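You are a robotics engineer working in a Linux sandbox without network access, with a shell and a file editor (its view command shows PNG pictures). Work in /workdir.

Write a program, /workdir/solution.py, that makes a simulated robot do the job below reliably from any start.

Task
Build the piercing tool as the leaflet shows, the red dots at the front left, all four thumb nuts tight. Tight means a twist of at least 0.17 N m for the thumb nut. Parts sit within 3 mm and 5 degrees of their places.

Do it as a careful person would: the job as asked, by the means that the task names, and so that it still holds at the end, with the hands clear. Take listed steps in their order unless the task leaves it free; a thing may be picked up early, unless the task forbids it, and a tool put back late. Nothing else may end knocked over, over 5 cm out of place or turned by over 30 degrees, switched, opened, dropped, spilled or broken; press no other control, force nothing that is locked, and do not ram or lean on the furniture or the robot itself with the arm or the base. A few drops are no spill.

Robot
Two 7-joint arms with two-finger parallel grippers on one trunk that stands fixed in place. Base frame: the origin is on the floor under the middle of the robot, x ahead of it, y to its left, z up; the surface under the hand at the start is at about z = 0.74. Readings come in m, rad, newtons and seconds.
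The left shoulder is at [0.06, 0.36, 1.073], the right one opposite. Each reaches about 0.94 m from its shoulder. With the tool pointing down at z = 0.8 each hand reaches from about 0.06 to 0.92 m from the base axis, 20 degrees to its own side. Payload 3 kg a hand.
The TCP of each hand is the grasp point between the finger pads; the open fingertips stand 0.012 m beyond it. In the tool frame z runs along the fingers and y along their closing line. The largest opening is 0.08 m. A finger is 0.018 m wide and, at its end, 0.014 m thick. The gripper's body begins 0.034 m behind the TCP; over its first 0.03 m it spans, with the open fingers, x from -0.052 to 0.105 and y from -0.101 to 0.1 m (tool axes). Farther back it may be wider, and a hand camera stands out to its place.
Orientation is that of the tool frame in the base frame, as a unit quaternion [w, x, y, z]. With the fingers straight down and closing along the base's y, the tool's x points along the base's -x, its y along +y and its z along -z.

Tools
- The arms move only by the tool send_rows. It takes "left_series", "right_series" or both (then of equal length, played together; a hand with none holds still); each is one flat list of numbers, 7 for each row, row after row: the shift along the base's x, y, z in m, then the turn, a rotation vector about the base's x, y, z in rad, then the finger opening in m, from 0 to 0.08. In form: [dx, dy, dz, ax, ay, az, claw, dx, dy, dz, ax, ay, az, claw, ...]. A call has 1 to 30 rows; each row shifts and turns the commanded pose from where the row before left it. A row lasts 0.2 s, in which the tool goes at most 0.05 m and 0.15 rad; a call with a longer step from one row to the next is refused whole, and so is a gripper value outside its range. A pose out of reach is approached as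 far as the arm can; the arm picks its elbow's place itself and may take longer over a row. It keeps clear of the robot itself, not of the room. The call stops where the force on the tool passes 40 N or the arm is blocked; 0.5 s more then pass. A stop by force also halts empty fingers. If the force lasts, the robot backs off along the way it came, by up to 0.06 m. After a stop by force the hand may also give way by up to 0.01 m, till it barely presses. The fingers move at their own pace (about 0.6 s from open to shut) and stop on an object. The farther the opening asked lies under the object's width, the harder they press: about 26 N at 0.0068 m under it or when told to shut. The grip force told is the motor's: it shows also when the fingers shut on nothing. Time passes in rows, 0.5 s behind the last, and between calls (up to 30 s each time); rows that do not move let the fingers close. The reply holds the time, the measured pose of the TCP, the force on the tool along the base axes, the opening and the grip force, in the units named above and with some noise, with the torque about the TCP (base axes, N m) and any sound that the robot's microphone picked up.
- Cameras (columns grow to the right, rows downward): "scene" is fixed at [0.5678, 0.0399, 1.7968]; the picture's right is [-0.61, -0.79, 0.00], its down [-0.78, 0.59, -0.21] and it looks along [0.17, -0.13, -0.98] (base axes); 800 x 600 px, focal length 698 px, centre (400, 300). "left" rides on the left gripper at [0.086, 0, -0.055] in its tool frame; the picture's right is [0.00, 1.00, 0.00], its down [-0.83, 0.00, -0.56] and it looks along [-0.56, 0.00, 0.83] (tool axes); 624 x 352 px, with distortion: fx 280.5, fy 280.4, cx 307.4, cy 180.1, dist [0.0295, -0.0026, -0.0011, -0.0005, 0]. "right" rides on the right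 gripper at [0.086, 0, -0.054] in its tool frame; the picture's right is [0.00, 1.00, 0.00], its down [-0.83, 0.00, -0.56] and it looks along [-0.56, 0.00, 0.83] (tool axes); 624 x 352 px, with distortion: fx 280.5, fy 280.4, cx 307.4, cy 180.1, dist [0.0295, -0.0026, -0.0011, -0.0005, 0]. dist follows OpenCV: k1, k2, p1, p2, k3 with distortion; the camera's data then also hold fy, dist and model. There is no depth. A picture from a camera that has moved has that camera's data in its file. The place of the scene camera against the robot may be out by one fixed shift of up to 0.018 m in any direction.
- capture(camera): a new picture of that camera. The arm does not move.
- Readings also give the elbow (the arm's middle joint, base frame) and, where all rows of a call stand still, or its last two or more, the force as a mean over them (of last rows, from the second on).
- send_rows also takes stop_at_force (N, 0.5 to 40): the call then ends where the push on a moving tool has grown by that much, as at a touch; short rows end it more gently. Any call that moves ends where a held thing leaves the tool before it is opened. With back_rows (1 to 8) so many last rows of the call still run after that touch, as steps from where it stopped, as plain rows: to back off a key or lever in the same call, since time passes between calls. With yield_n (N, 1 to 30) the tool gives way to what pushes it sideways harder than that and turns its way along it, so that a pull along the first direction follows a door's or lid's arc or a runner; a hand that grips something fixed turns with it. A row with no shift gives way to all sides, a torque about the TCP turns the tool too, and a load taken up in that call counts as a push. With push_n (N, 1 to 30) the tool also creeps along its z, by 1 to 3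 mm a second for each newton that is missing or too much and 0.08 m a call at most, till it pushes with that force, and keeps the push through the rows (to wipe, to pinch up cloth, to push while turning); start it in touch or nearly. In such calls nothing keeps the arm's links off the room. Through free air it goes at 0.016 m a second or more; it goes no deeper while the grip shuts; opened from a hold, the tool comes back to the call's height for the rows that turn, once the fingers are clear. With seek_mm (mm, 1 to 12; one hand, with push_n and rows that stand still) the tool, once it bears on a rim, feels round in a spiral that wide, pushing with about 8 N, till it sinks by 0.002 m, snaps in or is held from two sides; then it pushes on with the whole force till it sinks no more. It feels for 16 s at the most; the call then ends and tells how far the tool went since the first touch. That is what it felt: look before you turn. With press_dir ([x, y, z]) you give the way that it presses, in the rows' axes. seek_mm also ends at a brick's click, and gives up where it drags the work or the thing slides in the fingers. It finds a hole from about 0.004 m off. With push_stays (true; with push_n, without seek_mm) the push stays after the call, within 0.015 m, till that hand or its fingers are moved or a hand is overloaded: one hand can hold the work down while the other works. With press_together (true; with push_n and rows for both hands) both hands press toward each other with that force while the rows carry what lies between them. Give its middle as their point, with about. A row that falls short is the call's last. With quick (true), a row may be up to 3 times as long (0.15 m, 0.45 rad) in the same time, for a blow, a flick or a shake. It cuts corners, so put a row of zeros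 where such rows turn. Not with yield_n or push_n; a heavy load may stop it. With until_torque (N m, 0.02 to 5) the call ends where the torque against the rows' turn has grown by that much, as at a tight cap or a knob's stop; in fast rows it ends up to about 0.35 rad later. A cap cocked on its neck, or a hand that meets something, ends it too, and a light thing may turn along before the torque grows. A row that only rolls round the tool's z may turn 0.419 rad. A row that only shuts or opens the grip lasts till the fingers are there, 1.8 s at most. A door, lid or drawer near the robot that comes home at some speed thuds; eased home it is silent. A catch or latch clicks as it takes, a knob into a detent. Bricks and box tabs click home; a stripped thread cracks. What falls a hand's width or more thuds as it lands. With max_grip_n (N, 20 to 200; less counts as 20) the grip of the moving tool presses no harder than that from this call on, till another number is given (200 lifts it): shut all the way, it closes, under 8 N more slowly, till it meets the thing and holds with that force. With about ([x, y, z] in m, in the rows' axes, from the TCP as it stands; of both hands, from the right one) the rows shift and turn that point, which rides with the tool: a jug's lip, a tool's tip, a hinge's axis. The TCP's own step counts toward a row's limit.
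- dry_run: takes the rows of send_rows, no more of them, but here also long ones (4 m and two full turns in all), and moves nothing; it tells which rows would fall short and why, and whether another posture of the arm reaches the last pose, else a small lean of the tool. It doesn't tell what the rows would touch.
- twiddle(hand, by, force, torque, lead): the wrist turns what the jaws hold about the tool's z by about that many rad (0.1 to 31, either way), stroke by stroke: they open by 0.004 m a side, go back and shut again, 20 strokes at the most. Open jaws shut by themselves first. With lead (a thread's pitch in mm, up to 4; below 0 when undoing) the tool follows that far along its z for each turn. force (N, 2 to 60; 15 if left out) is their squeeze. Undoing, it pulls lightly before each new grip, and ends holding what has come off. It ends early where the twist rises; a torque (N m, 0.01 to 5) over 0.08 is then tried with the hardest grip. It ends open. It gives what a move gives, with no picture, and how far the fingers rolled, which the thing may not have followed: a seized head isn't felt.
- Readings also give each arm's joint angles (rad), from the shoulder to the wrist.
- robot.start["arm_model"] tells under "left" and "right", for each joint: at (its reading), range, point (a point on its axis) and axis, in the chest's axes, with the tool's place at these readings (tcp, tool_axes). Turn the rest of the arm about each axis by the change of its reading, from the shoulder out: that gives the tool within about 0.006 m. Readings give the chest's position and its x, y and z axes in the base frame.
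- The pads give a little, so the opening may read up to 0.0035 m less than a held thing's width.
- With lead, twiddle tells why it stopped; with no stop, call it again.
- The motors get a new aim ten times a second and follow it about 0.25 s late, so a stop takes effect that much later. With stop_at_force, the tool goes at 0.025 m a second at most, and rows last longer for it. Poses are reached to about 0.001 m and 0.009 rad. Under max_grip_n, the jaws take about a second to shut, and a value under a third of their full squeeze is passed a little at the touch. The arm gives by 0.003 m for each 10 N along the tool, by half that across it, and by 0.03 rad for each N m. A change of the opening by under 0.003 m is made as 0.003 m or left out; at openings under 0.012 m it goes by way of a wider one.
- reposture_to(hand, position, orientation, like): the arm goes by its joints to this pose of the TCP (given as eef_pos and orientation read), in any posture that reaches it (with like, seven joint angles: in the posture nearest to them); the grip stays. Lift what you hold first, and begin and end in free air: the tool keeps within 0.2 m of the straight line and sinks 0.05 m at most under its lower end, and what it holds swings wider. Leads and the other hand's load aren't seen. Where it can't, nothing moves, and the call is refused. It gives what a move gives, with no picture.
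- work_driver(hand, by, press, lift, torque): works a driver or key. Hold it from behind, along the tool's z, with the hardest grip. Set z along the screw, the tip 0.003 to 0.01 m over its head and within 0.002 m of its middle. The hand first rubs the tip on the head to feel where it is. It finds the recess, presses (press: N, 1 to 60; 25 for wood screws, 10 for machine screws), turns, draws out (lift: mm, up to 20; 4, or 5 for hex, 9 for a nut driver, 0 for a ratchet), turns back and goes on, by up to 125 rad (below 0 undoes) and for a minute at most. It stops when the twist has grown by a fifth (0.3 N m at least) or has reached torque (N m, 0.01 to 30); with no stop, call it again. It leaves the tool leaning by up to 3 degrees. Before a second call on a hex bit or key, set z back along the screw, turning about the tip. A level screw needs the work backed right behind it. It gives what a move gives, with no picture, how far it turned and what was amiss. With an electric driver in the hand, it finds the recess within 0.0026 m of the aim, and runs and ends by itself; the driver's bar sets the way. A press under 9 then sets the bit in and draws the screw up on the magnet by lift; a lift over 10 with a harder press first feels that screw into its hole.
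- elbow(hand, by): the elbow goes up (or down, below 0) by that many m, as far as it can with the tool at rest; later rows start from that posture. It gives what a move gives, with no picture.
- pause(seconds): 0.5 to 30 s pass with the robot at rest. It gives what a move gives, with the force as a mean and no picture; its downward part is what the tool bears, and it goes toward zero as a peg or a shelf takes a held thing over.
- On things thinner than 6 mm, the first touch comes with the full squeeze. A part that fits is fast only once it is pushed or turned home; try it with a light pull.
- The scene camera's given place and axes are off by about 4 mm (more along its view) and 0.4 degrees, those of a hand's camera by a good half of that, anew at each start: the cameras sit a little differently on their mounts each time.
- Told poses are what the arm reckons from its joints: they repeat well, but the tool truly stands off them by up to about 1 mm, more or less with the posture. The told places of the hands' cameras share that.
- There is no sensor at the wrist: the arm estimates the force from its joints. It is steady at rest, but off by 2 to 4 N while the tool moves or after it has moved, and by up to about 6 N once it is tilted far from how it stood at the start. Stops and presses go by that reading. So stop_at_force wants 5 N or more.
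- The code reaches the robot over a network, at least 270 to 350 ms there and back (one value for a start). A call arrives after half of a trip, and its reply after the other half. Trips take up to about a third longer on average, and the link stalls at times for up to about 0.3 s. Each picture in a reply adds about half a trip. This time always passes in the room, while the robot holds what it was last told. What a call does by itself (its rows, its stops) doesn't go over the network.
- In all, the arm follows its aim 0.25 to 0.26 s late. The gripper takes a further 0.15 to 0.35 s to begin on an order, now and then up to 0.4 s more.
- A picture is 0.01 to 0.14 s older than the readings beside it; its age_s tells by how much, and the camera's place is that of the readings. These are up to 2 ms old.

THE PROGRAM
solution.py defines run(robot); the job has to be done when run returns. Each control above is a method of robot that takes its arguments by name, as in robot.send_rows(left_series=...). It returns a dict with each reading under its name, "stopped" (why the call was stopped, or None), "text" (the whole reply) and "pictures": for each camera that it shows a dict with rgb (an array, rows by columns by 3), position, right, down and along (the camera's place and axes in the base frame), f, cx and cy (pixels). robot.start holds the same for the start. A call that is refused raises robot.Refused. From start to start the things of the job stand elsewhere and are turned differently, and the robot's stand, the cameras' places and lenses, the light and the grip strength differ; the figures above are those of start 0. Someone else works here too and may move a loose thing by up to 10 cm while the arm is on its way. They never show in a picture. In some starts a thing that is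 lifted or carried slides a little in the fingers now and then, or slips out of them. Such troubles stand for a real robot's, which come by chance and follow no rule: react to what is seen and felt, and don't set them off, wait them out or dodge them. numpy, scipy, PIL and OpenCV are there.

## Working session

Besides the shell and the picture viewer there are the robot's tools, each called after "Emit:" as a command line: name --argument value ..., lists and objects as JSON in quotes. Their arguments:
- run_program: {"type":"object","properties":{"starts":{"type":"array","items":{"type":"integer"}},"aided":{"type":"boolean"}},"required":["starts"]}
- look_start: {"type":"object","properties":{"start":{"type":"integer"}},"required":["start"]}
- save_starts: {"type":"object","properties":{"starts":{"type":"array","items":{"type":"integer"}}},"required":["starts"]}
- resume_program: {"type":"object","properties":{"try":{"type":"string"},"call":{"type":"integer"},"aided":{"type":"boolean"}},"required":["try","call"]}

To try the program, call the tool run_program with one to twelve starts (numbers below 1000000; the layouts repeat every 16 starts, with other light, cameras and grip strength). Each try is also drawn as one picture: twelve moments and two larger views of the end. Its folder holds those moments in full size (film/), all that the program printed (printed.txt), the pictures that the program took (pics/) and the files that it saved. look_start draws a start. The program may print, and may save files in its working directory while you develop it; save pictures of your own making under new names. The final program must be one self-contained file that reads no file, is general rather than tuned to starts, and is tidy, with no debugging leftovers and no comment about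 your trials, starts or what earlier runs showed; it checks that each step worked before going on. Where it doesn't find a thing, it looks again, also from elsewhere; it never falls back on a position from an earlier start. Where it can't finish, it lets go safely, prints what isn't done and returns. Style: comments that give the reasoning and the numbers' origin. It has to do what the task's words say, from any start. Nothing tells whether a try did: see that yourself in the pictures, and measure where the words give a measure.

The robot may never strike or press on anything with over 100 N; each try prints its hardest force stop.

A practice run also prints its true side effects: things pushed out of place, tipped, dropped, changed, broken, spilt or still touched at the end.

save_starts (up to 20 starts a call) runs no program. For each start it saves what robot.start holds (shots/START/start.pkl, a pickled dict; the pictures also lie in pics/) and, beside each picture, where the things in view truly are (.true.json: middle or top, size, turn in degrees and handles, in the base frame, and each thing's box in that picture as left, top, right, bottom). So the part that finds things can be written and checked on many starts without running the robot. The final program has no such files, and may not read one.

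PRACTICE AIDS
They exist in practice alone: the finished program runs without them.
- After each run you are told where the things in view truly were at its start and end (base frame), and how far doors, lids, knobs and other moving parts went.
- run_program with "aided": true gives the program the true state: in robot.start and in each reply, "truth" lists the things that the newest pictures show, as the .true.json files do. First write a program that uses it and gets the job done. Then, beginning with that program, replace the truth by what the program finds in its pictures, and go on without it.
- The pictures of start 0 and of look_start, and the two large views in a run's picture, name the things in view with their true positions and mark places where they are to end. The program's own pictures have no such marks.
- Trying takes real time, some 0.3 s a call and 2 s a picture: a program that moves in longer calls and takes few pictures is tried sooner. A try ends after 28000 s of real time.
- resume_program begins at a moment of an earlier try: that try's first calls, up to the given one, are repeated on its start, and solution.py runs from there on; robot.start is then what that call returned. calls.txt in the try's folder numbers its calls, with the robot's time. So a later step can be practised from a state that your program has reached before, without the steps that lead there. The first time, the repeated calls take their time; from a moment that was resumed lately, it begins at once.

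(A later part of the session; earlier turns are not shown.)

```bash
cd /workdir && ls && wc -l src/*.py && cat src/00_head.py src/10_geometry.py src/20_shapes.py
```

```text
dev
pics
runs
shots
solution.py
src
src_bak1
src_bak2
start0
v
     9 src/00_head.py
    92 src/10_geometry.py
   247 src/20_shapes.py
   334 src/30_vision.py
   189 src/40_arm.py
   216 src/50_bench.py
   252 src/60_handling.py
   132 src/65_righting.py
   276 src/70_arranging.py
   303 src/80_assembling.py
  2050 total
"""Build the piercing tool from its parts, as the leaflet shows.

The hand cameras look the table over, and shape models laid into their pictures tell where each
thing is. The bolster is drawn to where both hands reach it. Then each part is gripped, held over
its seat, seen once more together with the tool, and lowered by touch. After any setback the hand
puts down what it holds, the table is looked over anew, and the step is tried again.

Lengths are in mm and angles in rad; poses are 4 by 4 matrices in the base frame.
"""
import functools
import itertools
from typing import NamedTuple

import cv2
import numpy as np
from scipy.spatial.transform import Rotation

TABLE = 740.0  # height of the table top, as the task gives it
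UP = np.array([0.0, 0.0, 1.0])
DEG = np.pi / 180


class Setback(Exception):
    """A step did not work out; the text says what was seen or felt."""


def first(option):
    """The key for ranking options, which are tuples that begin with their merit or cost."""
    return option[0]


# ---------------------------------------------------------------- geometry

ALL_ROUND = np.arange(0, 360, 10) * DEG


def turn(vector):
    return Rotation.from_rotvec(vector).as_matrix()


def turn_vector(matrix):
    return Rotation.from_matrix(matrix).as_rotvec()


def frame(origin=(0, 0, 0), axes=None):
    pose = np.eye(4)
    pose[:3, 3] = origin
    if axes is not None:
        pose[:3, :3] = axes
    return pose


def flat(x, y, z=TABLE, yaw=0.0):
    """The pose of a thing that stands upright."""
    return frame((x, y, z), turn(UP * yaw))


def shifted(pose, by):
    return frame(pose[:3, 3] + by, pose[:3, :3])


def pivoted(pose, point, vector):
    """A pose turned about a point by a rotation vector."""
    return frame(point - turn(vector) @ point, turn(vector)) @ pose


def inverse(pose):
    return frame(-pose[:3, 3] @ pose[:3, :3], pose[:3, :3].T)


def carry(pose, points):
    """Points given in a frame, expressed in the frame's parent."""
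    return np.asarray(points, float) @ pose[:3, :3].T + pose[:3, 3]


def norm(vectors):
    return np.linalg.norm(vectors, axis=-1)


def unit(vectors):
    return vectors / (norm(vectors)[..., None] + 1e-12)


def heading(vector):
    return np.arctan2(vector[1], vector[0])


def along(angle):
    return np.array([np.cos(angle), np.sin(angle), 0.0])


def wrapped(angle):
    return (angle + np.pi) % (2 * np.pi) - np.pi


def swing(start, end):
    """The rotation vector of the shortest turn from one unit vector to another."""
    axis = np.cross(start, end)
    return unit(axis) * np.arctan2(norm(axis), start @ end)


# ---------------------------------------------------------------- shapes

def block(length, width, bottom, top, x=0.0, y=0.0, corner=0.0):
    """A solid: middle, half sizes and corner radius of an outline drawn up along z."""
    return (x, y, (bottom + top) / 2, length / 2, width / 2, (top - bottom) / 2, corner)


def rod(diameter, bottom, top, x=0.0):
    return block(diameter, diameter, bottom, top, x, corner=diameter / 2)


def outline(solid, z, spacing):
    """Points round a solid's outline at a height, with the outline's direction at each."""
    x, y, _, half_x, half_y, _, corner = solid
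    points, tangents = [], []
    count = max(4, round(corner * np.pi / 2 / spacing)) if corner > 2 else 1
    for k, signs in enumerate([(1, 1), (-1, 1), (-1, -1), (1, -1)]):
        middle = np.array([x + signs[0] * (half_x - corner), y + signs[1] * (half_y - corner), z])
        for angle in (k + (np.arange(count) + 0.5) / count) * np.pi / 2:
            points.append(middle + corner * along(angle))
            tangents.append(along(angle + np.pi / 2))
        out, ahead = along((k + 1) * np.pi / 2), along((k + 2) * np.pi / 2)
        length = 2 * ((half_y if k % 2 else half_x) - corner)
        steps = round(length / spacing)
        for step in range(steps):
            points.append(middle + corner * out + ahead * length * (step + 0.5) / steps)
            tangents.append(ahead)
    return np.array(points), np.array(tangents)


def hull_of(solid, grow=0.8):
    """Points whose convex hull covers a solid."""
    solid = np.array(solid) + grow * np.array([0, 0, 0, 1, 1, 1, 1])
    return np.vstack([outline(solid, solid[2] + end * solid[5], 20)[0] for end in (-1, 1)])


def distance_to(solids, points):
    """Each point's distance from the nearest of the solids; below 0 it is inside."""
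    solids = np.asarray(solids)[:, None]
    beyond = np.abs(points - solids[..., :3]) - solids[..., 3:6]
    corner = solids[..., 6]
    x, y, z = beyond[..., 0] + corner, beyond[..., 1] + corner, beyond[..., 2]
    aside = np.hypot(x.clip(0), y.clip(0)) + np.maximum(x, y).clip(max=0) - corner
    return (np.hypot(aside.clip(0), z.clip(0)) + np.maximum(aside, z).clip(max=0)).min(0)


def hidden_by(solids, points, eye, grow):
    """Which points have one of the solids, grown by so much, between them and the eye."""
    solids = np.asarray(solids)[:, None]
    start, ray, half = points - solids[..., :3], eye - points + 1e-9, solids[..., 3:6] + grow
    near, far = (-np.sign(ray) * half - start) / ray, (np.sign(ray) * half - start) / ray
    enter, leave = near.max(-1).clip(0), far.min(-1).clip(max=1)
    # Within its bounding box a rod is hit only if the ray comes near enough to its axis.
    closest = -(start[..., :2] * ray[:, :2]).sum(-1) / (ray[:, :2] ** 2).sum(-1)
    passing = norm(start[..., :2] + closest.clip(enter, leave)[..., None] * ray[:, :2])
    is_rod = solids[..., 6] == solids[..., 3]
    return ((enter < leave) & (~is_rod | (passing < half[..., 0]))).any(0)


class Shape:
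    """What a kind of thing is like, in its own frame: origin under its middle, x along it."""

    def __init__(self, name, colour, solids, holes=(), dot=None, tilts=(), bevel=0.5):
        """The first solid is the body, and the holes are rods. Dot is a red dot's place; tilts
        are the angles from upright, in degrees, at which it can come to rest after a fall; its
        broken edges show as far as bevel from the faces' planes."""
        self.name, self.colour, self.dot, self.bevel = name, colour, dot, bevel
        self.tilts = np.array([0, *tilts]) * DEG
        self.solids, self.holes = np.array(solids), list(holes)
        self.round = self.solids[0, 6] == self.solids[0, 3]
        self.length, self.width = 2 * self.solids[0, 3:5]
        self.top = self.solids[0, 2] + self.solids[0, 5]
        self.height = (self.solids[:, 2] + self.solids[:, 5]).max()
        self.radius = np.hypot(max(self.length, self.width) / 2 + 10, self.height)
        self.decks = {z + half_height for _, _, z, half_length, _, half_height, _ in solids
                      if half_length > 20}  # the heights at which other things can lie on it

        # A row of edges holds a point, the edge's direction there and how far it is trusted:
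        # flanks mirror their surroundings and lower rims lie in shade, so they count less.
        rims = [(*outline(s, s[2] + end * (s[5] - bevel), 2.5), trust)
                for s in solids for end, trust in ((-1, 0.3), (1, 1))]
        rims += [(*outline(s, s[2] + end * s[5], 2.0), 1) for s in self.holes for end in (-1, 1)]
        self.rims = np.vstack([np.column_stack([points, tangents, np.full(len(points), trust)])
                               for points, tangents, trust in rims])

        self.hulls = [hull_of(solid) for solid in solids]
        skin = [outline(s, z, 3.0)[0] for s in solids
                for z in np.linspace(s[2] - s[5], s[2] + s[5], int(s[5] / 2) + 2)]
        skin += [self.face(s, 4.0) for s in solids]
        self.skin = np.vstack(skin)
        face = self.face(solids[0], self.width / 8)
        self.paint = face[distance_to([solids[0]], face - UP * self.solids[0, 5]) < -1]
        if self.holes:
            self.paint = self.paint[distance_to(self.holes, self.paint) > 0.8]
        self.core = self.solids[0, :3] + 0.65 * (self.hulls[0] - self.solids[0, :3])

    @staticmethod
    def face(solid, spacing):
        """A grid of points on a solid's top."""
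        x, y = (np.arange(-(half // spacing), half // spacing + 1) * spacing for half in solid[3:5])
        grid = np.array([(a, b, solid[5]) for a in x for b in y]) + solid[:3]
        return grid[distance_to([solid], grid) < 1e-6]

    def resting(self, tilt, base=TABLE):
        """Its pose on a level base, with its axis tilted towards x and its middle over x = 0."""
        axes = turn((0, tilt, 0))
        return frame((-axes[0, 2] * self.height / 2, 0, base - (self.skin @ axes[2]).min()), axes)

    def joined(self, other, x, z):
        """This shape with another one built in."""
        shift = np.array([x, 0, z, 0, 0, 0, 0])
        return Shape(self.name, self.colour, [*self.solids, *other.solids + shift],
                     self.holes + [hole + shift for hole in other.holes])

    def edges(self, eye):
        """The edges that show from an eye, which is given in the shape's frame."""
        edges = [self.rims]
        for x, y, z, radius, _, half_height, corner in self.solids:
            towards = eye[:2] - (x, y)
            if corner == radius and norm(towards) > 2 * radius and half_height > 2:
                for side in (-1, 1):
                    angle = heading(towards) + side * np.arccos(radius / norm(towards))
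                    foot = (x, y, z) + radius * along(angle)
                    edges += [[*foot + height * UP, *UP, 0.5]
                              for height in np.arange(1.5 - half_height, half_height - 1, 2.0)]
        edges = np.vstack(edges)
        return edges[~hidden_by(self.solids, edges[:, :3], eye, -0.1 - self.bevel)]


# The parts' sizes were measured in calibrated close-ups. +x is the tool's right end, and -y
# its front. Studs stand at +-52, pillars at +-98, the three stations at -26, -2 and 25.
STUDS, PILLARS, STATIONS = (-52, 52), (-98, 98), (-26, -2, 25)
SIZES = ("small", "medium", "large")


def plate(name, colour, length, width, thickness, bores, solids=(), holes=()):
    holes = [rod(bore, 0, thickness, x) for x, bore in zip(STATIONS, bores)] + list(holes)
    return Shape(name, colour, [block(length, width, 0, thickness, corner=3), *solids], holes,
                 dot=(-38, 7.5 - width / 2, thickness))


BOLSTER = Shape("bolster", "blue", [
    block(236, 84, 0, 25, corner=8), rod(16, 25, 111, PILLARS[0]), rod(19, 25, 111, PILLARS[1]),
    *[rod(10, 25, 60, x) for x in STUDS], *[rod(7.5, 60, 69, x) for x in STUDS]])
DIE_PLATE = plate("die plate", "steel", 126, 44, 14, (13.7, 16.3, 19.3),
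                  holes=[rod(10.4, 0, 14, x) for x in STUDS])
STRIPPER = plate("stripper plate", "brass", 126, 40, 10, (6, 8.5, 11),
                 holes=[rod(10.4, 0, 10, x) for x in STUDS])
HOLDER = plate("punch holder", "blue", 232, 44, 14, (8.5, 10.5, 12.5),
               solids=[*[rod(28, 14, 20, x) for x in PILLARS], *[rod(10, 14, 32, x) for x in STUDS],
                       *[rod(7.5, 32, 42, x) for x in STUDS]],
               holes=[rod(16.5, 0, 20, PILLARS[0]), rod(19.3, 0, 20, PILLARS[1])])
BACKING = Shape("backing plate", "black",
                [block(126, 40, 11, 19, corner=3), *[block(22, 40, 0, 11, x) for x in STUDS]],
                [rod(10.2, 0, 19, x) for x in STUDS])
BUTTONS = [Shape(f"{size} die button", "black", [rod(outer, 1.2, 22), rod(outer - 1.4, 0, 1.2)],
                 [rod(bore, 0, 22)], tilts=[90, 180], bevel=0)
           for size, outer, bore in zip(SIZES, (13, 15.6, 18.6), (5, 7.5, 10))]
PUNCHES = [Shape(f"{size} punch", "steel",
                 [rod(shank + 6, 44, 55), rod(shank, 19, 44), rod(tip, 0, 19)], tilts=[84])
           for size, shank, tip in zip(SIZES, (8, 10, 12), (4.5, 7, 9.5))]
SPACER = Shape("spacer", "steel", [rod(18.5, 0, 12)], [rod(10.6, 0, 12)], tilts=[90])
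NUT = Shape("thumb nut", "brass", [rod(25, 5, 15), rod(16, 0, 5)], [rod(8, 0, 15)],
            tilts=[50, 90, 180])
SPRING = Shape("die spring", "brass", [rod(29.6, 0, 61)], [rod(20, 0, 61)], tilts=[90])
STAND = Shape("punch stand", "wood", [block(170, 50, 0, 36)])
STAND_FLOOR = TABLE + 6  # where the punches' tips rest in it

# All that lies round the bolster, in kinds that look alike; large things first, as they hide most.
KINDS = [[HOLDER], [STAND], [STRIPPER], [DIE_PLATE], [BACKING], [SPRING] * 2, [NUT] * 4, BUTTONS,
         [SPACER] * 2, PUNCHES]


class Part:
    """One thing on the table, and where it was last seen."""

    def __init__(self, shape, pose=None):
        self.shape, self.pose = shape, pose

    @property
    def name(self):
        return self.shape.name

    @property
    def middle(self):
        return carry(self.pose, UP * self.shape.height / 2)

    @property
    def skin(self):
        return carry(self.pose, self.shape.skin)

    @property
    def tilt(self):
        return np.arccos(self.pose[2, 2].clip(-1, 1))

    @property
    def tumbled(self):
        return self.shape.round and self.tilt > 20 * DEG

    @property
    def upturned(self):
        return self.tilt > 135 * DEG

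    @property
    def bed(self):
        """A level frame under its middle, with x along it (if it is round: to its top end)."""
        lengthwise = self.pose[:3, 2 if self.shape.round else 0]
        return flat(*self.middle[:2], self.skin[:, 2].min(), heading(lengthwise))

    def settle(self, tilt, base):
        """Take it to have come to rest on a level base, in the resting pose nearest to a tilt."""
        tilt = min(self.shape.tilts, key=lambda resting: abs(resting - tilt))
        self.pose = self.bed @ self.shape.resting(tilt, base - self.bed[2, 3])

    def span(self, tool):
        """Its size along a tool's closing line."""
        return self.shape.height if abs(tool[:3, 1] @ self.pose[:3, 2]) > 0.7 else self.shape.width

    def gap_to(self, points):
        return distance_to(self.shape.solids, carry(inverse(self.pose), points)).min()

    def overlaps(self, other):
        """The stand never does, since the punches stand in it."""
        return self.shape is not STAND and (
            self.gap_to(other.skin) < -2.5 or self.gap_to([other.middle]) < 1)


def finger_solids(opening):
    """The fingers in the tool frame: pads 18 by 14 mm, on links that splay towards the palm.

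    For a pair of openings, the solids fill all that the fingers sweep in between.
    """
    inner, outer = np.min(opening) / 2, np.max(opening) / 2
    steps = [(18, 14, -6, 12, 0), (20, 18, -15, -6, 1), (21, 23, -34, -15, 3)]
    return [block(length, width + outer - inner, back, front,
                  y=side * (gap + (inner + outer + width) / 2))
            for length, width, back, front, gap in steps for side in (-1, 1)]


# The rest of the hand in the tool frame, as it shows in the other hand's camera: palm,
# connector, camera, the camera's stalk, the wrist and the handle on it.
HAND_BODY = [block(42, 208, -115, -34, corner=12), block(32, 36, -82, -45, x=-36),
             block(35, 26, -82, -49, x=93.5), block(60, 26, -100, -68, x=50),
             rod(92, -260, -110), block(70, 100, -150, -108, y=50, corner=12)]
HAND_CORNERS = np.vstack([hull_of(solid, grow=0) for solid in HAND_BODY])
```

```bash
cd /workdir && cat src/80_assembling.py
```

```text
# ---------------------------------------------------------------- assembling

class Seat(NamedTuple):
    """Where a part belongs, in the bolster's frame."""
    shape: Shape
    x: float
    z: float
    entry: float  # the height of its underside when it first meets its stud, pillar or hole
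    rest: float = 0  # how far above its seat it stays until it is pressed or screwed home

    @property
    def name(self):
        side = "" if abs(self.x) < STUDS[1] else "left " if self.x < 0 else "right "
        level = "" if self.shape is not NUT else "lower " if self.z < 100 else "upper "
        return level + side + self.shape.name


# The leaflet's order. Each height is the sum of the parts below; the studs end at 70 and 128 and
# the pillars at 112. A button's fit is tight for the last 7 mm; a thread is 7.5 mm long.
SEATS = [
    Seat(DIE_PLATE, 0, 25, entry=70),
    *[Seat(button, x, 25, entry=39, rest=7) for button, x in zip(BUTTONS, STATIONS)],
    *[Seat(SPACER, x, 39, entry=70) for x in STUDS],
    Seat(STRIPPER, 0, 51, entry=70),
    *[Seat(NUT, x, 61, entry=70, rest=7.5) for x in STUDS],
    *[Seat(SPRING, x, 25, entry=112) for x in PILLARS],
    Seat(HOLDER, 0, 86, entry=112),
    *[Seat(punch, x, 56, entry=100) for punch, x in zip(PUNCHES, STATIONS)],
    Seat(BACKING, 0, 100, entry=128),
    *[Seat(NUT, x, 119, entry=128, rest=7.5) for x in STUDS],
]
# The hand's told place is up to 1 mm off, so the tool may seem that far off the table.
NEARBY = np.array([5, 5, 0.7, 0.004, 0.004, 0.05])
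SEATED = np.array([0.7, 0.7, 3, 0.02, 0.02, 0.01])
# Fingers on a lower nut clear the pillar while they close 33 degrees or more off the tool's axis.
STROKE = 110 * DEG
PITCH = 1.25  # M8
TIGHT = 0.18  # N m; the task asks for 0.17
ATTEMPTS = 12  # for each step; a fallen part may take several before it stands again


@functools.cache
def built_up(count):
    """The bolster's shape with so many parts built in."""
    return built_up(count - 1).joined(*SEATS[count - 1][:3]) if count else BOLSTER


class Assembler(Arranger):
    """Building the tool up, part by part."""

    def place_of(self, seat):
        return self.bolster.pose @ flat(seat.x, 0, seat.z)

    def stroke_start(self, arm):
        """The yaw at which the hand begins a stroke on a nut."""
        return heading(self.bolster.pose[:3, 0]) + (arm is self.right) * np.pi + STROKE / 2

    def seating_plan(self, arm, part, start, seat):
        yaw = self.stroke_start(arm) if seat.shape is NUT else None
        return self.plan(arm, part, start, shifted(self.place_of(seat), UP * seat.rest), yaw)

    def choose(self, seat):
        """An arm, a part for a seat, and the tool poses for taking it and for seating it."""
        for _ in range(10):
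            parts = sorted(self.needed(seat.shape), key=lambda part: part.tilt)
            arms = self.arms_for(parts[0])
            if (seat.shape in BUTTONS and parts[0] in self.strays and np.sin(parts[0].tilt) < 0.1
                    and not self.check_ends(parts[0])):
                self.free(parts[0])
                continue
            for arm in arms:
                options = [(plan, part) for part in parts if not part.tumbled
                           and (plan := self.seating_plan(arm, part, part.pose, seat))]
                if options:
                    # What stands nearest to the tool goes first, before that grows taller.
                    (_, taking, seating), part = max(options, key=lambda option: (
                        option[0][0] - norm(option[1].middle - self.place_of(seat)[:3, 3]) / 20))
                    return arm, part, taking, seating
            # No one grip serves at both ends, so the part is put down on the way.
            self.free(parts[0], suits=lambda spot: any(
                self.seating_plan(arm, parts[0], spot, seat) for arm in arms))
        raise Setback(f"no hand can bring the {seat.name} to its seat")

    def sight_tool(self, view):
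        """The tool's pose as one view has it, or None if too little of it shows there."""
        seen = Part(self.bolster.shape, self.bolster.pose)
        others = [part for part in self.parts if part is not self.bolster]
        fit([seen], [view], others, NEARBY, reaches=(5, 3, 2, 1.5))
        if support(seen, [view], others)[0] < 0.45:
            return None
        self.bolster.pose = flat(*seen.pose[:2, 3], TABLE, heading(seen.pose[:3, 0]))
        return seen.pose

    def aim_load(self, arm, seat, tool):
        """Hold the load over its seat and look at both; returns the tool pose that seats it."""
        for aside in (55, 75) if seat.shape is HOLDER else (0, 55):  # it hides all under it
            hover = self.bolster.pose @ flat(seat.x, -aside, seat.entry + 9)
            self.travel(arm, self.tool_for(arm, hover, tool))
            view = arm.look()
            if self.measure_grip(arm, view) > 3.5 and aside:
                raise Setback(f"the {seat.name} has slid too far to be carried over the tool")
            if (pose := self.sight_tool(view)) is not None:
                return self.tool_for(arm, pose @ flat(seat.x, 0, seat.z), tool)
        raise Setback("the tool is not where it was")

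    @staticmethod
    def draw_upright(arm, over):
        """A punch that leant in its stand leans between the pads too, by too little to be seen.
        Its tip, which has 1.5 mm of play or more, feels for the hole, whose wall then rights it."""
        ahead = np.cross(over[:3, 1], UP)
        for off in (3, -3, 6, -6):
            arm.rise(over[2, 3] - arm.aim[2, 3])
            arm.settle(shifted(over, off * ahead), within=0.6)
            inside = shifted(over, -15 * UP)
            if not arm.move(shifted(inside, off * ahead), step=2, stop_at_force=6):
                arm.move(shifted(inside, -3 * np.sign(off) * ahead), step=1, stop_at_force=10)
                arm.move(inside, step=1)
                return

    def lower(self, arm, seat, tool):
        """Lower the load until it rests; True if that is as deep as it should be."""
        def height():
            return arm.pose[2, 3] - tool[2, 3] - seat.rest

        # A thread catches higher or lower, by its turn. A punch can only stick 5 mm up or more.
        slack = 3.3 if seat.shape in (NUT, *PUNCHES) else 2
        over = shifted(tool, UP * (seat.entry - seat.z + 3))
        arm.move(shifted(over, UP * 4), step=12)
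        arm.settle(over, within=0.6)
        for _ in range(2):
            arm.move(shifted(tool, UP * (seat.rest - 3)), step=2, stop_at_force=6)
            if height() < 1.2:
                break
            if seat.shape in PUNCHES and arm.pose[2, 3] > over[2, 3] - 12:
                self.draw_upright(arm, over)
                continue
            arm.seek()
            tool = shifted(tool, (arm.pose - tool)[:3, 3] * (1, 1, 0))
            if height() < slack:
                break
        return height() < slack and arm.loaded

    def shows_on(self, seat, highest, views):
        """Whether a part shows on its seat or up to so high above it, to the task's 3 mm."""
        others = [Part(built_up(SEATS.index(seat)), self.bolster.pose)]
        for height in np.unique([0, highest / 2, highest]):
            place = shifted(self.place_of(seat), UP * height)
            trial = Part(seat.shape, place)
            fit([trial], views, others, SEATED)
            edges, paint = support(trial, views, others)
            # An empty seat bears out up to 0.4 of the part's edges, but not its colour as well.
            if edges > 0.3 and edges + paint / 2 > 0.6 and abs(trial.pose - place)[:3, 3].max() < 3:
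                return True
        return False

    def confirm(self, arm, seat, height):
        """Look for a part on its seat from where the hand is, and if need be from other sides."""
        top = carry(self.place_of(seat), UP * (height + seat.shape.height))
        across = grip_axes_over(top, heading(self.bolster.pose[:3, 1]), 0)
        views = itertools.chain([arm.look()], self.close_views(arm, top, across, 15, (50, -50)))
        return any(self.shows_on(seat, height, [view]) for view in views)

    def deliver(self, seat):
        """Bring a part onto its seat, let go and see that it sits there; returns the part."""
        self.clear([self.bolster], [part for part in self.movable()
                                    if self.bolster.gap_to(part.skin) < 2])  # fallen onto it
        arm, part, taking, tool = self.choose(seat)
        self.take(arm, part, taking)
        for _ in range(3):
            tool = self.aim_load(arm, seat, tool)
            if self.lower(arm, seat, tool):
                break
            arm.move(shifted(tool, UP * (seat.entry - seat.z + 7)), step=3, stop_at_force=15)
        else:
            raise Setback(f"the {seat.name} does not go onto its seat")
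        if seat.shape is NUT:
            arm.rise(-1)  # a push of 2 N starts the thread
            arm.ratchet(STROKE, NUT.width + 7)
        part.pose = shifted(self.place_of(seat), UP * seat.rest)
        self.release(arm)
        if not self.confirm(arm, seat, seat.rest):
            self.note_lost(part)
            raise Setback(f"the {seat.name} does not show on its seat")
        return part

    def seated_already(self, seat):
        """The part that has got onto a seat in spite of a setback, or None."""
        def shows_elsewhere(part):
            return (part in self.parts and norm(part.pose[:3, 3] - place) > 12
                    and support(part, self.overview, self.parts)[0])

        place = self.place_of(seat)[:3, 3]
        if not (self.shows_on(seat, seat.rest, self.overview)
                and self.confirm(self.nearest_arm(place), seat, seat.rest)):
            return None
        return min((part for part in self.parts + self.missing if part.shape is seat.shape),
                   key=shows_elsewhere)

    def install(self, seat):
        count = SEATS.index(seat)
        if self.bolster.shape is built_up(count):
            part = self.seated_already(seat) or self.deliver(seat)
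            (self.parts if part in self.parts else self.missing).remove(part)
            self.bolster.shape = built_up(count + 1)
        if seat.shape in BUTTONS:
            self.press_home(seat)
        if seat.shape is NUT:
            self.tighten(seat)

    def note_empty(self, seat):
        """Take back that a seat has got its part, so that the part is searched for."""
        self.bolster.shape = built_up(SEATS.index(seat))
        self.parts.append(Part(seat.shape, self.place_of(seat)))
        self.note_lost(self.parts[-1])

    def nearest_arm(self, point):
        return min((self.left, self.right), key=lambda arm: norm(arm.aim[:3, 3] - point))

    def press_home(self, seat):
        """Press a button in with the shut fingertips; the grip alone slides at under 20 N."""
        top = carry(self.place_of(seat), UP * seat.shape.height)
        arm = self.nearest_arm(top)
        # Palm and camera come below the pillars' tops; at 30 degrees both pass beside them.
        tool = grip_axes_over(top, self.stroke_start(arm) - STROKE / 2 + 30 * DEG, 0)
        for _ in range(2):
            self.travel(arm, shifted(tool, UP * 15), opening=0)
            arm.settle(shifted(tool, UP * 9), within=0.6)
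            # The arm bends outward as it presses, which would jam the button: it gives way by
            # 0.4 mm for each newton that pushes it aside.
            for _ in range(22):
                stopped = arm.move(shifted(arm.aim, 0.4 * arm.force * (1, 1, 0) - 2 * UP))
                height = arm.pose[2, 3] - tool[2, 3]
                if stopped or arm.force[2] > 30 or (height < 0.8 and arm.force[2] > 22):
                    break
            pressed = stopped or arm.force[2] > 15
            arm.move(frame(arm.pose[:3, 3], tool[:3, :3]), shifted(tool, UP * 20), step=5)
            if pressed and abs(height) < 1.3:
                return
        if height < -4:
            self.note_empty(seat)
        if not pressed or abs(height) > 2.3:
            raise Setback(f"the {seat.name} stands {height:.1f} mm off its seat")

    def tighten(self, seat):
        """Run a nut down in strokes. Its last ones slip, which gives all the twist that the
        fingers have (some 0.2 N m), and the wrist then has to feel the twist asked for."""
        point = carry(self.place_of(seat), UP * 8.3)  # the palm stays 3 mm above the pillars
        arm = self.nearest_arm(point)
        tool = grip_axes_over(point, self.stroke_start(arm), 0)
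        self.travel(arm, shifted(tool, UP * 25), opening=NUT.width + SLACK)
        if arm.move(shifted(tool, UP * 6), step=4, stop_at_force=10):
            raise Setback(f"the fingers met something on the way to the {seat.name}")
        sink = 2 * PITCH * STROKE / (2 * np.pi)  # in a pair of strokes
        for height in np.arange(seat.rest - 2 * sink, -8 * sink, -sink):
            arm.move(shifted(tool, UP * max(height, 0.5)))
            if arm.ratchet(STROKE, NUT.width + 7):
                raise Setback(f"the hand was stopped at the {seat.name}")
            if height < -sink and arm.feels_twist(TIGHT):
                arm.move(shifted(tool, UP * 0.5))
                arm.ratchet(STROKE, NUT.width + 7)
                arm.rise(25)
                if self.confirm(arm, seat, 0):
                    return
                if not self.confirm(arm, seat, seat.rest):
                    self.note_empty(seat)
                raise Setback(f"the {seat.name} does not show down on its seat")
        raise Setback(f"the {seat.name} does not get tight")

    def recover(self):
        for arm in (self.left, self.right):
            self.let_go(arm)
        for arm in (self.left, self.right):
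            self.park(arm)
            arm.relax()

    def attempt(self, step, *arguments):
        """Do a step; after a setback, let go, look the table over anew and try again."""
        for again in range(ATTEMPTS):
            try:
                if again:
                    self.recover()
                if again or not self.parts:
                    self.survey()
                return step(*arguments)
            except Setback as setback:
                print(f"setback: {setback}")
        raise Setback(f"{ATTEMPTS} attempts have failed")


def run(robot):
    job, to_do = Assembler(robot), list(SEATS)
    try:
        job.attempt(job.bring_bolster)
        job.attempt(job.bring_stand)
        while to_do:
            job.attempt(job.install, to_do[0])
            print(f"in place: {to_do.pop(0).name}")
    except Setback as setback:
        print(f"{setback}; not done: " + ", ".join(seat.name for seat in to_do))
    try:
        job.recover()
    except Setback as setback:
        print(f"while drawing back: {setback}")
```

```bash
cd /workdir && cat src/40_arm.py src/50_bench.py
```

```text
# ---------------------------------------------------------------- arms

FINGERS_DOWN = np.diag([-1.0, 1.0, -1.0])


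def tool_axes(yaw, tilt=0.0):
    """The hand camera looks along yaw; a positive tilt raises it and makes it look down."""
    return turn(UP * yaw) @ turn([0, tilt, 0]) @ FINGERS_DOWN


class Link:
    """The connection to the robot, with its newest readings."""

    def __init__(self, robot):
        self.robot = robot
        self.readings = robot.start

    def call(self, control, **arguments):
        try:
            reply = getattr(self.robot, control)(**arguments)
        except self.robot.Refused as refusal:
            raise Setback(f"the robot refused {control}: {refusal}") from refusal
        self.readings = {**self.readings, **reply}
        return reply


class Arm:
    # From the arm model: the wrist joint lies 207 mm behind the TCP and 88 mm beside the
    # tool's axis, and the stretched arm holds it 719 mm from the shoulder.
    WRIST_BACK, WRIST_ASIDE, STRETCH = 207.0, 88.0, 719.0
    # The last joint's range of -209 to 119 degrees, less a margin for tilted poses.
    ROLL_MIDDLE, ROLL_SPAN = -45 * DEG, 150 * DEG

    def __init__(self, link, side):
        self.link, self.side = link, side
        self.sign = 1 if side == "left" else -1
        self.shoulder = np.array([60.0, 360.0 * self.sign, 1073.0])
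        self.aim = self.pose
        self.opening = 80.0
        self.mount = Mount()
        self.load = None  # the part in the fingers
        self.grip = None  # its pose in the tool frame
        self.origin = None  # and its pose before it was taken
        self.start_joints = self.reading("joint angles").tolist()

    def reading(self, name):
        return np.asarray(self.link.readings[f"{self.side}_{name}"], float)

    @property
    def pose(self):
        w, x, y, z = self.reading("orientation")
        return frame(1000 * self.reading("eef_pos"), Rotation.from_quat([x, y, z, w]).as_matrix())

    @property
    def width(self):
        return 1000 * float(self.reading("gripper_width"))

    @property
    def force(self):
        return self.reading("wrist_force")

    def distance(self, part):
        return norm((part.middle - self.shoulder)[:2])

    def wrist(self, pose):
        ahead = pose[:3, 2]
        flange = pose[:3, 3] - self.WRIST_BACK * ahead
        home = self.shoulder - flange
        return flange + self.WRIST_ASIDE * unit(home - (home @ ahead) * ahead)

    def posture(self, pose):
        """A pose's lean from straight down and its yaw, unwrapped as the last joint has it."""
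        lean = swing(-UP, pose[:3, 2])
        yaw = heading(-(turn(-lean) @ pose[:3, 0]))
        middle = heading(pose[:3, 3] - self.shoulder) + self.sign * self.ROLL_MIDDLE
        return lean, middle + wrapped(yaw - middle), abs(wrapped(yaw - middle))

    def spare_reach(self, pose):
        """How many mm the arm could still stretch at a pose; below 0 it cannot get there."""
        if self.posture(pose)[2] > self.ROLL_SPAN:
            return -np.inf
        return self.STRETCH - norm(self.wrist(pose) - self.shoulder)

    def between(self, start, end, step, spin=0.13):
        """Poses on the way, a row apart, that turn the way round which the last joint allows."""
        (lean0, yaw0, _), (lean1, yaw1, _) = self.posture(start), self.posture(end)
        shift = end[:3, 3] - start[:3, 3]
        angle = np.hypot(yaw1 - yaw0, norm(lean1 - lean0))
        count = int(np.ceil(max(norm(shift) / step, angle / spin, 1e-6)))
        return [frame(start[:3, 3] + k * shift,
                      turn(lean0 + k * (lean1 - lean0)) @ tool_axes(yaw0 + k * (yaw1 - yaw0)))
                for k in np.arange(1, count + 1) / count]

    def path(self, goals, *steps):
        poses = [self.aim]
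        for goal in goals:
            poses += self.between(poses[-1], goal, *steps)
        return poses

    def rows(self, poses):
        return [[*(b[:3, 3] - a[:3, 3]) / 1000, *turn_vector(b[:3, :3] @ a[:3, :3].T),
                 self.opening / 1000] for a, b in zip(poses, poses[1:])]

    def can_work_at(self, *poses):
        """Ask the robot, since a strongly leaning hand brings joints to their limits. For a
        margin, the poses asked for lean by an eighth more."""
        poses = [frame(pose[:3, 3], turn(self.posture(pose)[0] / 8) @ pose[:3, :3]) for pose in poses]
        goals = [shifted(pose, UP * height) for pose in poses for height in (50, -5, 50)]
        series = {f"{self.side}_series": np.ravel(self.rows(self.path(goals, 400, 0.7))).tolist()}
        return "every row is in reach" in self.link.call("dry_run", **series)["text"]

    def relax(self):
        """Bring the elbow back to its usual place; the hand has to be in free air."""
        self.link.call("reposture_to", hand=self.side, like=self.start_joints,
                       position=self.reading("eef_pos").tolist(),
                       orientation=self.reading("orientation").tolist())
        self.aim = self.pose

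    def send(self, rows, **options):
        """Play rows. Returns why the robot stopped early, or None."""
        options[f"{self.side}_series"] = np.ravel(rows).tolist()
        reply = self.link.call("send_rows", **options)
        stopped = reply["stopped"] or next((key for key in reply if "out of reach" in key), None)
        if stopped:
            self.aim = self.pose
            if "left the tool" in stopped:
                raise Setback("what was held has slipped out")
        return stopped

    def move(self, *goals, step=40.0, opening=None, **options):
        """Go through the goals in turn. Returns why the robot stopped early, or None."""
        if opening is not None:
            self.opening = float(np.clip(opening, 0, 80))
        path = self.path(goals, step)
        for done in range(0, len(path) - 1, 30):
            piece = path[done:done + 31]
            self.aim = piece[-1]
            if stopped := self.send(self.rows(piece), **options):
                return stopped
        return None

    def settle(self, goal, within):
        """Trim the pose by its readings, since joint friction leaves it up to 1 mm off."""
        for _ in range(3):
            miss = goal[:3, 3] - self.pose[:3, 3]
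            if norm(miss[:2]) < within and abs(miss[2]) < 1:
                break
            self.aim = self.pose
            self.move(goal)

    def rise(self, height, **options):
        return self.move(shifted(self.aim, UP * height), **{"step": 8, **options})

    def seek(self):
        """Feel round for a hole with the load; the spiral also shakes a jammed part loose."""
        self.send([0] * 6 + [self.opening / 1000], push_n=8, seek_mm=2.5, press_dir=[0, 0, -1])
        self.aim = self.pose

    def ratchet(self, angle, opening):
        """Two strokes: shut, roll clockwise, open, roll back. Still rows let the arm catch up."""
        still, roll = np.zeros(6), np.append(np.zeros(3), self.aim[:3, 2] * angle / 5)
        rows = [[*row, width / 1000] for way, width in ((1, 0), (-1, opening))
                for row in [still, *[way * roll] * 5, still]]
        self.opening = opening
        return self.send(rows * 2)

    def feels_twist(self, torque):
        """Turn what is between the fingers a little; True if it resists with that torque."""
        reply = self.link.call("twiddle", hand=self.side, by=0.7, force=60, torque=torque)
        self.aim, self.opening = self.pose, self.width
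        return "torque" in (reply["stopped"] or "")

    def set_fingers(self, opening):
        self.move(self.aim, opening=opening)

    def holds(self, span):
        """The pads give by up to 3.5 mm, so the opening reads less than the width held."""
        return -3.5 < self.width - span < 1.2

    @property
    def loaded(self):
        """Whether the load is still between the fingers."""
        return self.holds(Part(self.load.shape, self.grip).span(np.eye(4)))

    def look(self):
        picture = self.link.call("capture", camera=self.side)["pictures"][self.side]
        return View(picture, self.mount, self.pose, self.width)


# ---------------------------------------------------------------- the bench

class Bench:
    """The things on the table and the two arms that move among them."""

    # Camera places (x, y, z) with yaw and tilt in degrees. They show each spot from three sides
    # or more, and their spread of yaws lays bare how the camera sits on the hand.
    LOOKOUTS = {
        "right": [(580, -110, 1030, 0, 10), (690, 20, 1010, -55, 10), (760, -260, 1010, -75, 10),
                  (740, -460, 1010, -90, 10), (580, -520, 1030, 0, 10), (580, -330, 1030, 0, 10),
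                  (760, -620, 1020, 80, 10), (760, -390, 1010, 90, 10), (760, -450, 1030, 160, 15),
                  (870, -200, 1040, 170, 22)],
        "left": [(580, 330, 1030, 0, 10), (580, 160, 1030, 0, 10), (590, -10, 1030, 0, 10),
                 (695, -15, 1010, 50, 10), (750, 170, 1010, 65, 10), (750, 460, 1010, -95, 10),
                 (760, 270, 1010, -95, 10), (760, 300, 1030, -170, 15), (870, 130, 1040, -185, 22)],
    }
    CAMERA = np.array([86.0, 0.0, -55.0])  # in the tool frame

    def __init__(self, robot):
        link = Link(robot)
        self.left, self.right = Arm(link, "left"), Arm(link, "right")
        self.mounts = [self.left.mount, self.right.mount]
        self.bolster = Part(BOLSTER)  # its shape grows with all that is built in
        self.parts = []  # what is known to stand on the table, or is in a hand
        self.missing = [self.bolster] + [Part(shape) for kind in KINDS for shape in kind]
        self.strays = set()  # what has been lost from sight, and may have turned over since
        self.overview = []  # the views of the last look round
        self.first_views, self.first_places = [], []  # how it all was before anything was moved
        # Each look round is taken from other places: a shift, and a turn in degrees.
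        self.detours = itertools.cycle([((0, 0, 0), 0), ((-20, 45, -25), 18),
                                        ((-20, -45, -25), -18)])

    def loose(self, *shapes):
        return [part for part in self.parts if part.shape in shapes]

    def needed(self, shape):
        if not self.loose(shape):
            raise Setback(f"the {shape.name} has not been found")
        return self.loose(shape)

    def clearance(self, arm, pose, opening, ignore=()):
        """The least gap in mm between the arm at a pose, with its load, and anything else."""
        cloud = np.vstack([np.zeros((1, 3))] + [
            part.skin for part in self.parts
            if part is not arm.load and part not in ignore
            and norm(part.middle - pose[:3, 3]) < part.shape.radius + 300])
        gaps = [carry(pose, HAND_CORNERS)[:, 2].min() - TABLE]
        # The forearm is 55 mm in radius, and forks 75 mm to one side to hold the wrist joint.
        wrist = arm.wrist(pose)
        for end in (wrist, wrist + 75 * unit(np.cross(wrist - pose[:3, 3], pose[:3, 2]))):
            if end[2] < 950:  # nothing stands above 875 mm
                forearm = unit(arm.shoulder - end)
                nearest = end + ((cloud - end) @ forearm).clip(0)[:, None] * forearm
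                gaps.append(min(norm(cloud - nearest).min(), end[2] - TABLE) - 55)
        local = carry(inverse(pose), cloud)
        for solids in (finger_solids(opening), HAND_BODY):
            solids = np.array(solids)
            middles, halves = solids[:, :3], solids[:, 3:6] + 15
            near = local[((local > (middles - halves).min(0))
                          & (local < (middles + halves).max(0))).all(1)]
            gaps.append(distance_to(solids, near).min(initial=15))
        return min(gaps)

    def load_clearance(self, arm, pose):
        if not arm.load:
            return 50.0
        at = pose @ arm.grip
        # Someone may have moved a low part into the way; most are 14 mm high or less.
        gaps = [carry(at, np.vstack(arm.load.shape.hulls))[:, 2].min() - TABLE - 14]
        for part in self.parts:
            if part is not arm.load and norm(part.middle - at[:3, 3]) < part.shape.radius + 130:
                local = carry(inverse(at), part.skin)
                gaps.append(distance_to(arm.load.shape.solids, local).min())
        return min(gaps)

    def park(self, arm):
        """Draw an arm back behind the table's edge, out of the other's way and light."""
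        rest = frame((400, 450 * arm.sign, 1050), tool_axes(0))
        if norm(arm.aim[:3, 3] - rest[:3, 3]) > 20:
            arm.move(shifted(arm.aim, UP * max(0, 950 - arm.aim[2, 3])), rest, step=48)

    def travel(self, arm, goal, opening=None):
        """Go up, across at the least height that leaves 12 mm to everything, and down."""
        self.park(self.right if arm is self.left else self.left)
        sweep = (arm.width if arm.load else 0, max(arm.width, opening or 0))
        # An empty hand would pass over a spring that someone has moved. A load is kept low, where
        # a fall does it less harm.
        lowest = goal[2, 3] if arm.load else max(goal[2, 3], TABLE + SPRING.height + 22)
        for level in np.arange(lowest, 1100, 10):
            start, end = (shifted(pose, UP * max(0, level - pose[2, 3])) for pose in (arm.aim, goal))
            if all(self.load_clearance(arm, pose) > 12 and self.clearance(arm, pose, sweep) > 12
                   for pose in [end, start] + arm.between(start, end, 15)):
                break
        # Separate calls keep the corners sharp.
        stopped = level - arm.aim[2, 3] > 2 and arm.move(start, step=25)
        stopped = stopped or arm.move(end, opening=opening, step=25 if arm.load else 45)
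        miss = inverse(end) @ arm.pose
        if norm(miss[:3, 3]) > 1.5 or norm(turn_vector(miss[:3, :3])) > 0.015:
            arm.aim = arm.pose
        if not stopped and not np.allclose(arm.aim, goal):
            stopped = arm.move(goal, step=12, stop_at_force=15)
        if stopped or norm(arm.pose[:3, 3] - goal[:3, 3]) > 5:
            arm.aim = arm.pose
            raise Setback(f"the {arm.side} arm did not get to its goal ({stopped})")

    def look_round(self):
        views = []
        shift, spin = next(self.detours)
        for arm in (self.right, self.left):
            for x, y, z, yaw, tilt in self.LOOKOUTS[arm.side]:
                axes = tool_axes((yaw + spin) * DEG, tilt * DEG)
                pose = frame(np.add((x, y, z), shift) - axes @ self.CAMERA, axes)
                if arm.spare_reach(pose) > 5:
                    self.travel(arm, pose, opening=80)
                    views.append(arm.look())
        return views

    def relocate(self, part, views, roughly=False):
        """Correct a part's place by new pictures; False if it does not show near there.

        A thing that was pulled or has rolled is known only roughly: to 10 mm and 15 degrees.
        """
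        others, bed = [other for other in self.parts if other is not part], part.bed
        spins = (0, -6, 6, -12, 12, -18, 18) if roughly else (0,)
        # A plate's long sides match wherever it lies along them.
        slides = (0,) if part.shape.round else (0, -8, 8, -16, 16)
        poses = [bed @ flat(x, 0, 0, spin * DEG) @ inverse(bed) @ part.pose
                 for x, spin in itertools.product(slides, spins)]
        # A far-reaching fit may catch on a shadow's edge, so the near one is always tried too.
        edges, paint, trial = max((trial_fits(part.shape, poses, views, others, far)[0]
                                   for far in [(), (16, 12)][:1 + roughly]), key=first)
        # Dark parts in the hand's shadow have faint edges, and steel mirrors other colours.
        if edges > 0.45 or (part.shape.round and edges > 0.2 and edges + paint / 2 > 0.5):
            part.pose = trial.pose
            return True
        return False

    def find_bolster(self, views):
        """Its many edges also show how the cameras sit, which the small parts then need."""
        rest = BOLSTER.resting(0)
        for place in itertools.islice(proposals(BOLSTER, rest, views, []), 3):
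            trial = Part(self.bolster.shape, place @ rest)
            errors = [mount.error for mount in self.mounts]
            fit([trial], views, mounts=self.mounts, reaches=(12, 9, 6, 4, 3, 2))
            slid = [trial.pose @ flat(x, 0, 0) for x in range(-32, 33, 8)]
            trial = trial_fits(trial.shape, slid, views, [])[0][2]
            fit([trial], views, mounts=self.mounts)
            if support(trial, views)[0] > 0.5:
                self.bolster.pose = trial.pose
                return self.note_found([self.bolster])
            for mount, error in zip(self.mounts, errors):
                mount.error = error
        raise Setback("the bolster is not to be seen")

    def note_found(self, parts):
        self.parts += parts
        self.missing = [part for part in self.missing if part not in parts]

    def note_lost(self, part):
        self.parts.remove(part)
        self.missing.append(part)
        self.strays.add(part)

    def check(self, arm, part, roughly=False):
        """Look at a part from where the hand is, and correct its place."""
        if not self.relocate(part, [arm.look()], roughly):
            raise Setback(f"the {part.name} does not show where it should be")

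    def rests(self, wanted):
        """How and on what the wanted parts may be resting: as laid out, or as they fell."""
        shape = wanted[0].shape
        rests = [(0, STAND_FLOOR, stand) for stand in self.loose(STAND) if shape in PUNCHES]
        last_seen = [part.middle for part in wanted if part.pose is not None]
        if not last_seen:
            return rests or [(0, TABLE, None)]
        bases = [(TABLE, None)] + [
            (TABLE + deck, part) for part in self.parts for deck in part.shape.decks
            if floor_plan([part])(np.array(last_seen)).min() < 40]
        return rests + [(tilt, *base) for base in bases for tilt in shape.tilts]

    def is_clutter(self, trial, edges):
        """Whether a sighting showed nearly as well at first, when no part was there."""
        if not self.first_views or floor_plan(self.first_places)(trial.middle) < 10:
            return False
        before = trial_fits(trial.shape, [trial.pose], self.first_views, self.first_places)
        return edges - before[0][0] < 0.2

    def take_stock(self, views):
        """Check what is known, and search for the rest."""
        for part in list(self.parts):
            # Seen from all round, an upright part bears out half of its edges or more.
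            if not (self.relocate(part, views) and support(part, views, self.parts)[0] > 0.52
                    and dot_shows(part, views)):
                self.note_lost(part)
        if self.bolster in self.missing:
            self.find_bolster(views)
        for kind in KINDS:
            if wanted := [part for part in self.missing if part.shape in kind]:
                rests = self.rests(wanted)
                self.note_found(search(wanted, views, self.parts, rests, self.is_clutter))
        fit(self.parts, views, mounts=self.mounts, reaches=(3, 2, 1.5, 1.5))

    def survey(self):
        """Look the table over, and again from other places while something is missing."""
        for _ in range(3):
            self.overview = self.look_round()
            self.take_stock(self.overview)
            if not self.missing:
                break
        else:
            print("not to be seen: " + ", ".join(part.name for part in self.missing))
        if not self.first_views and not self.missing:
            self.first_views = self.overview
            self.first_places = [Part(part.shape, part.pose) for part in self.parts]
```

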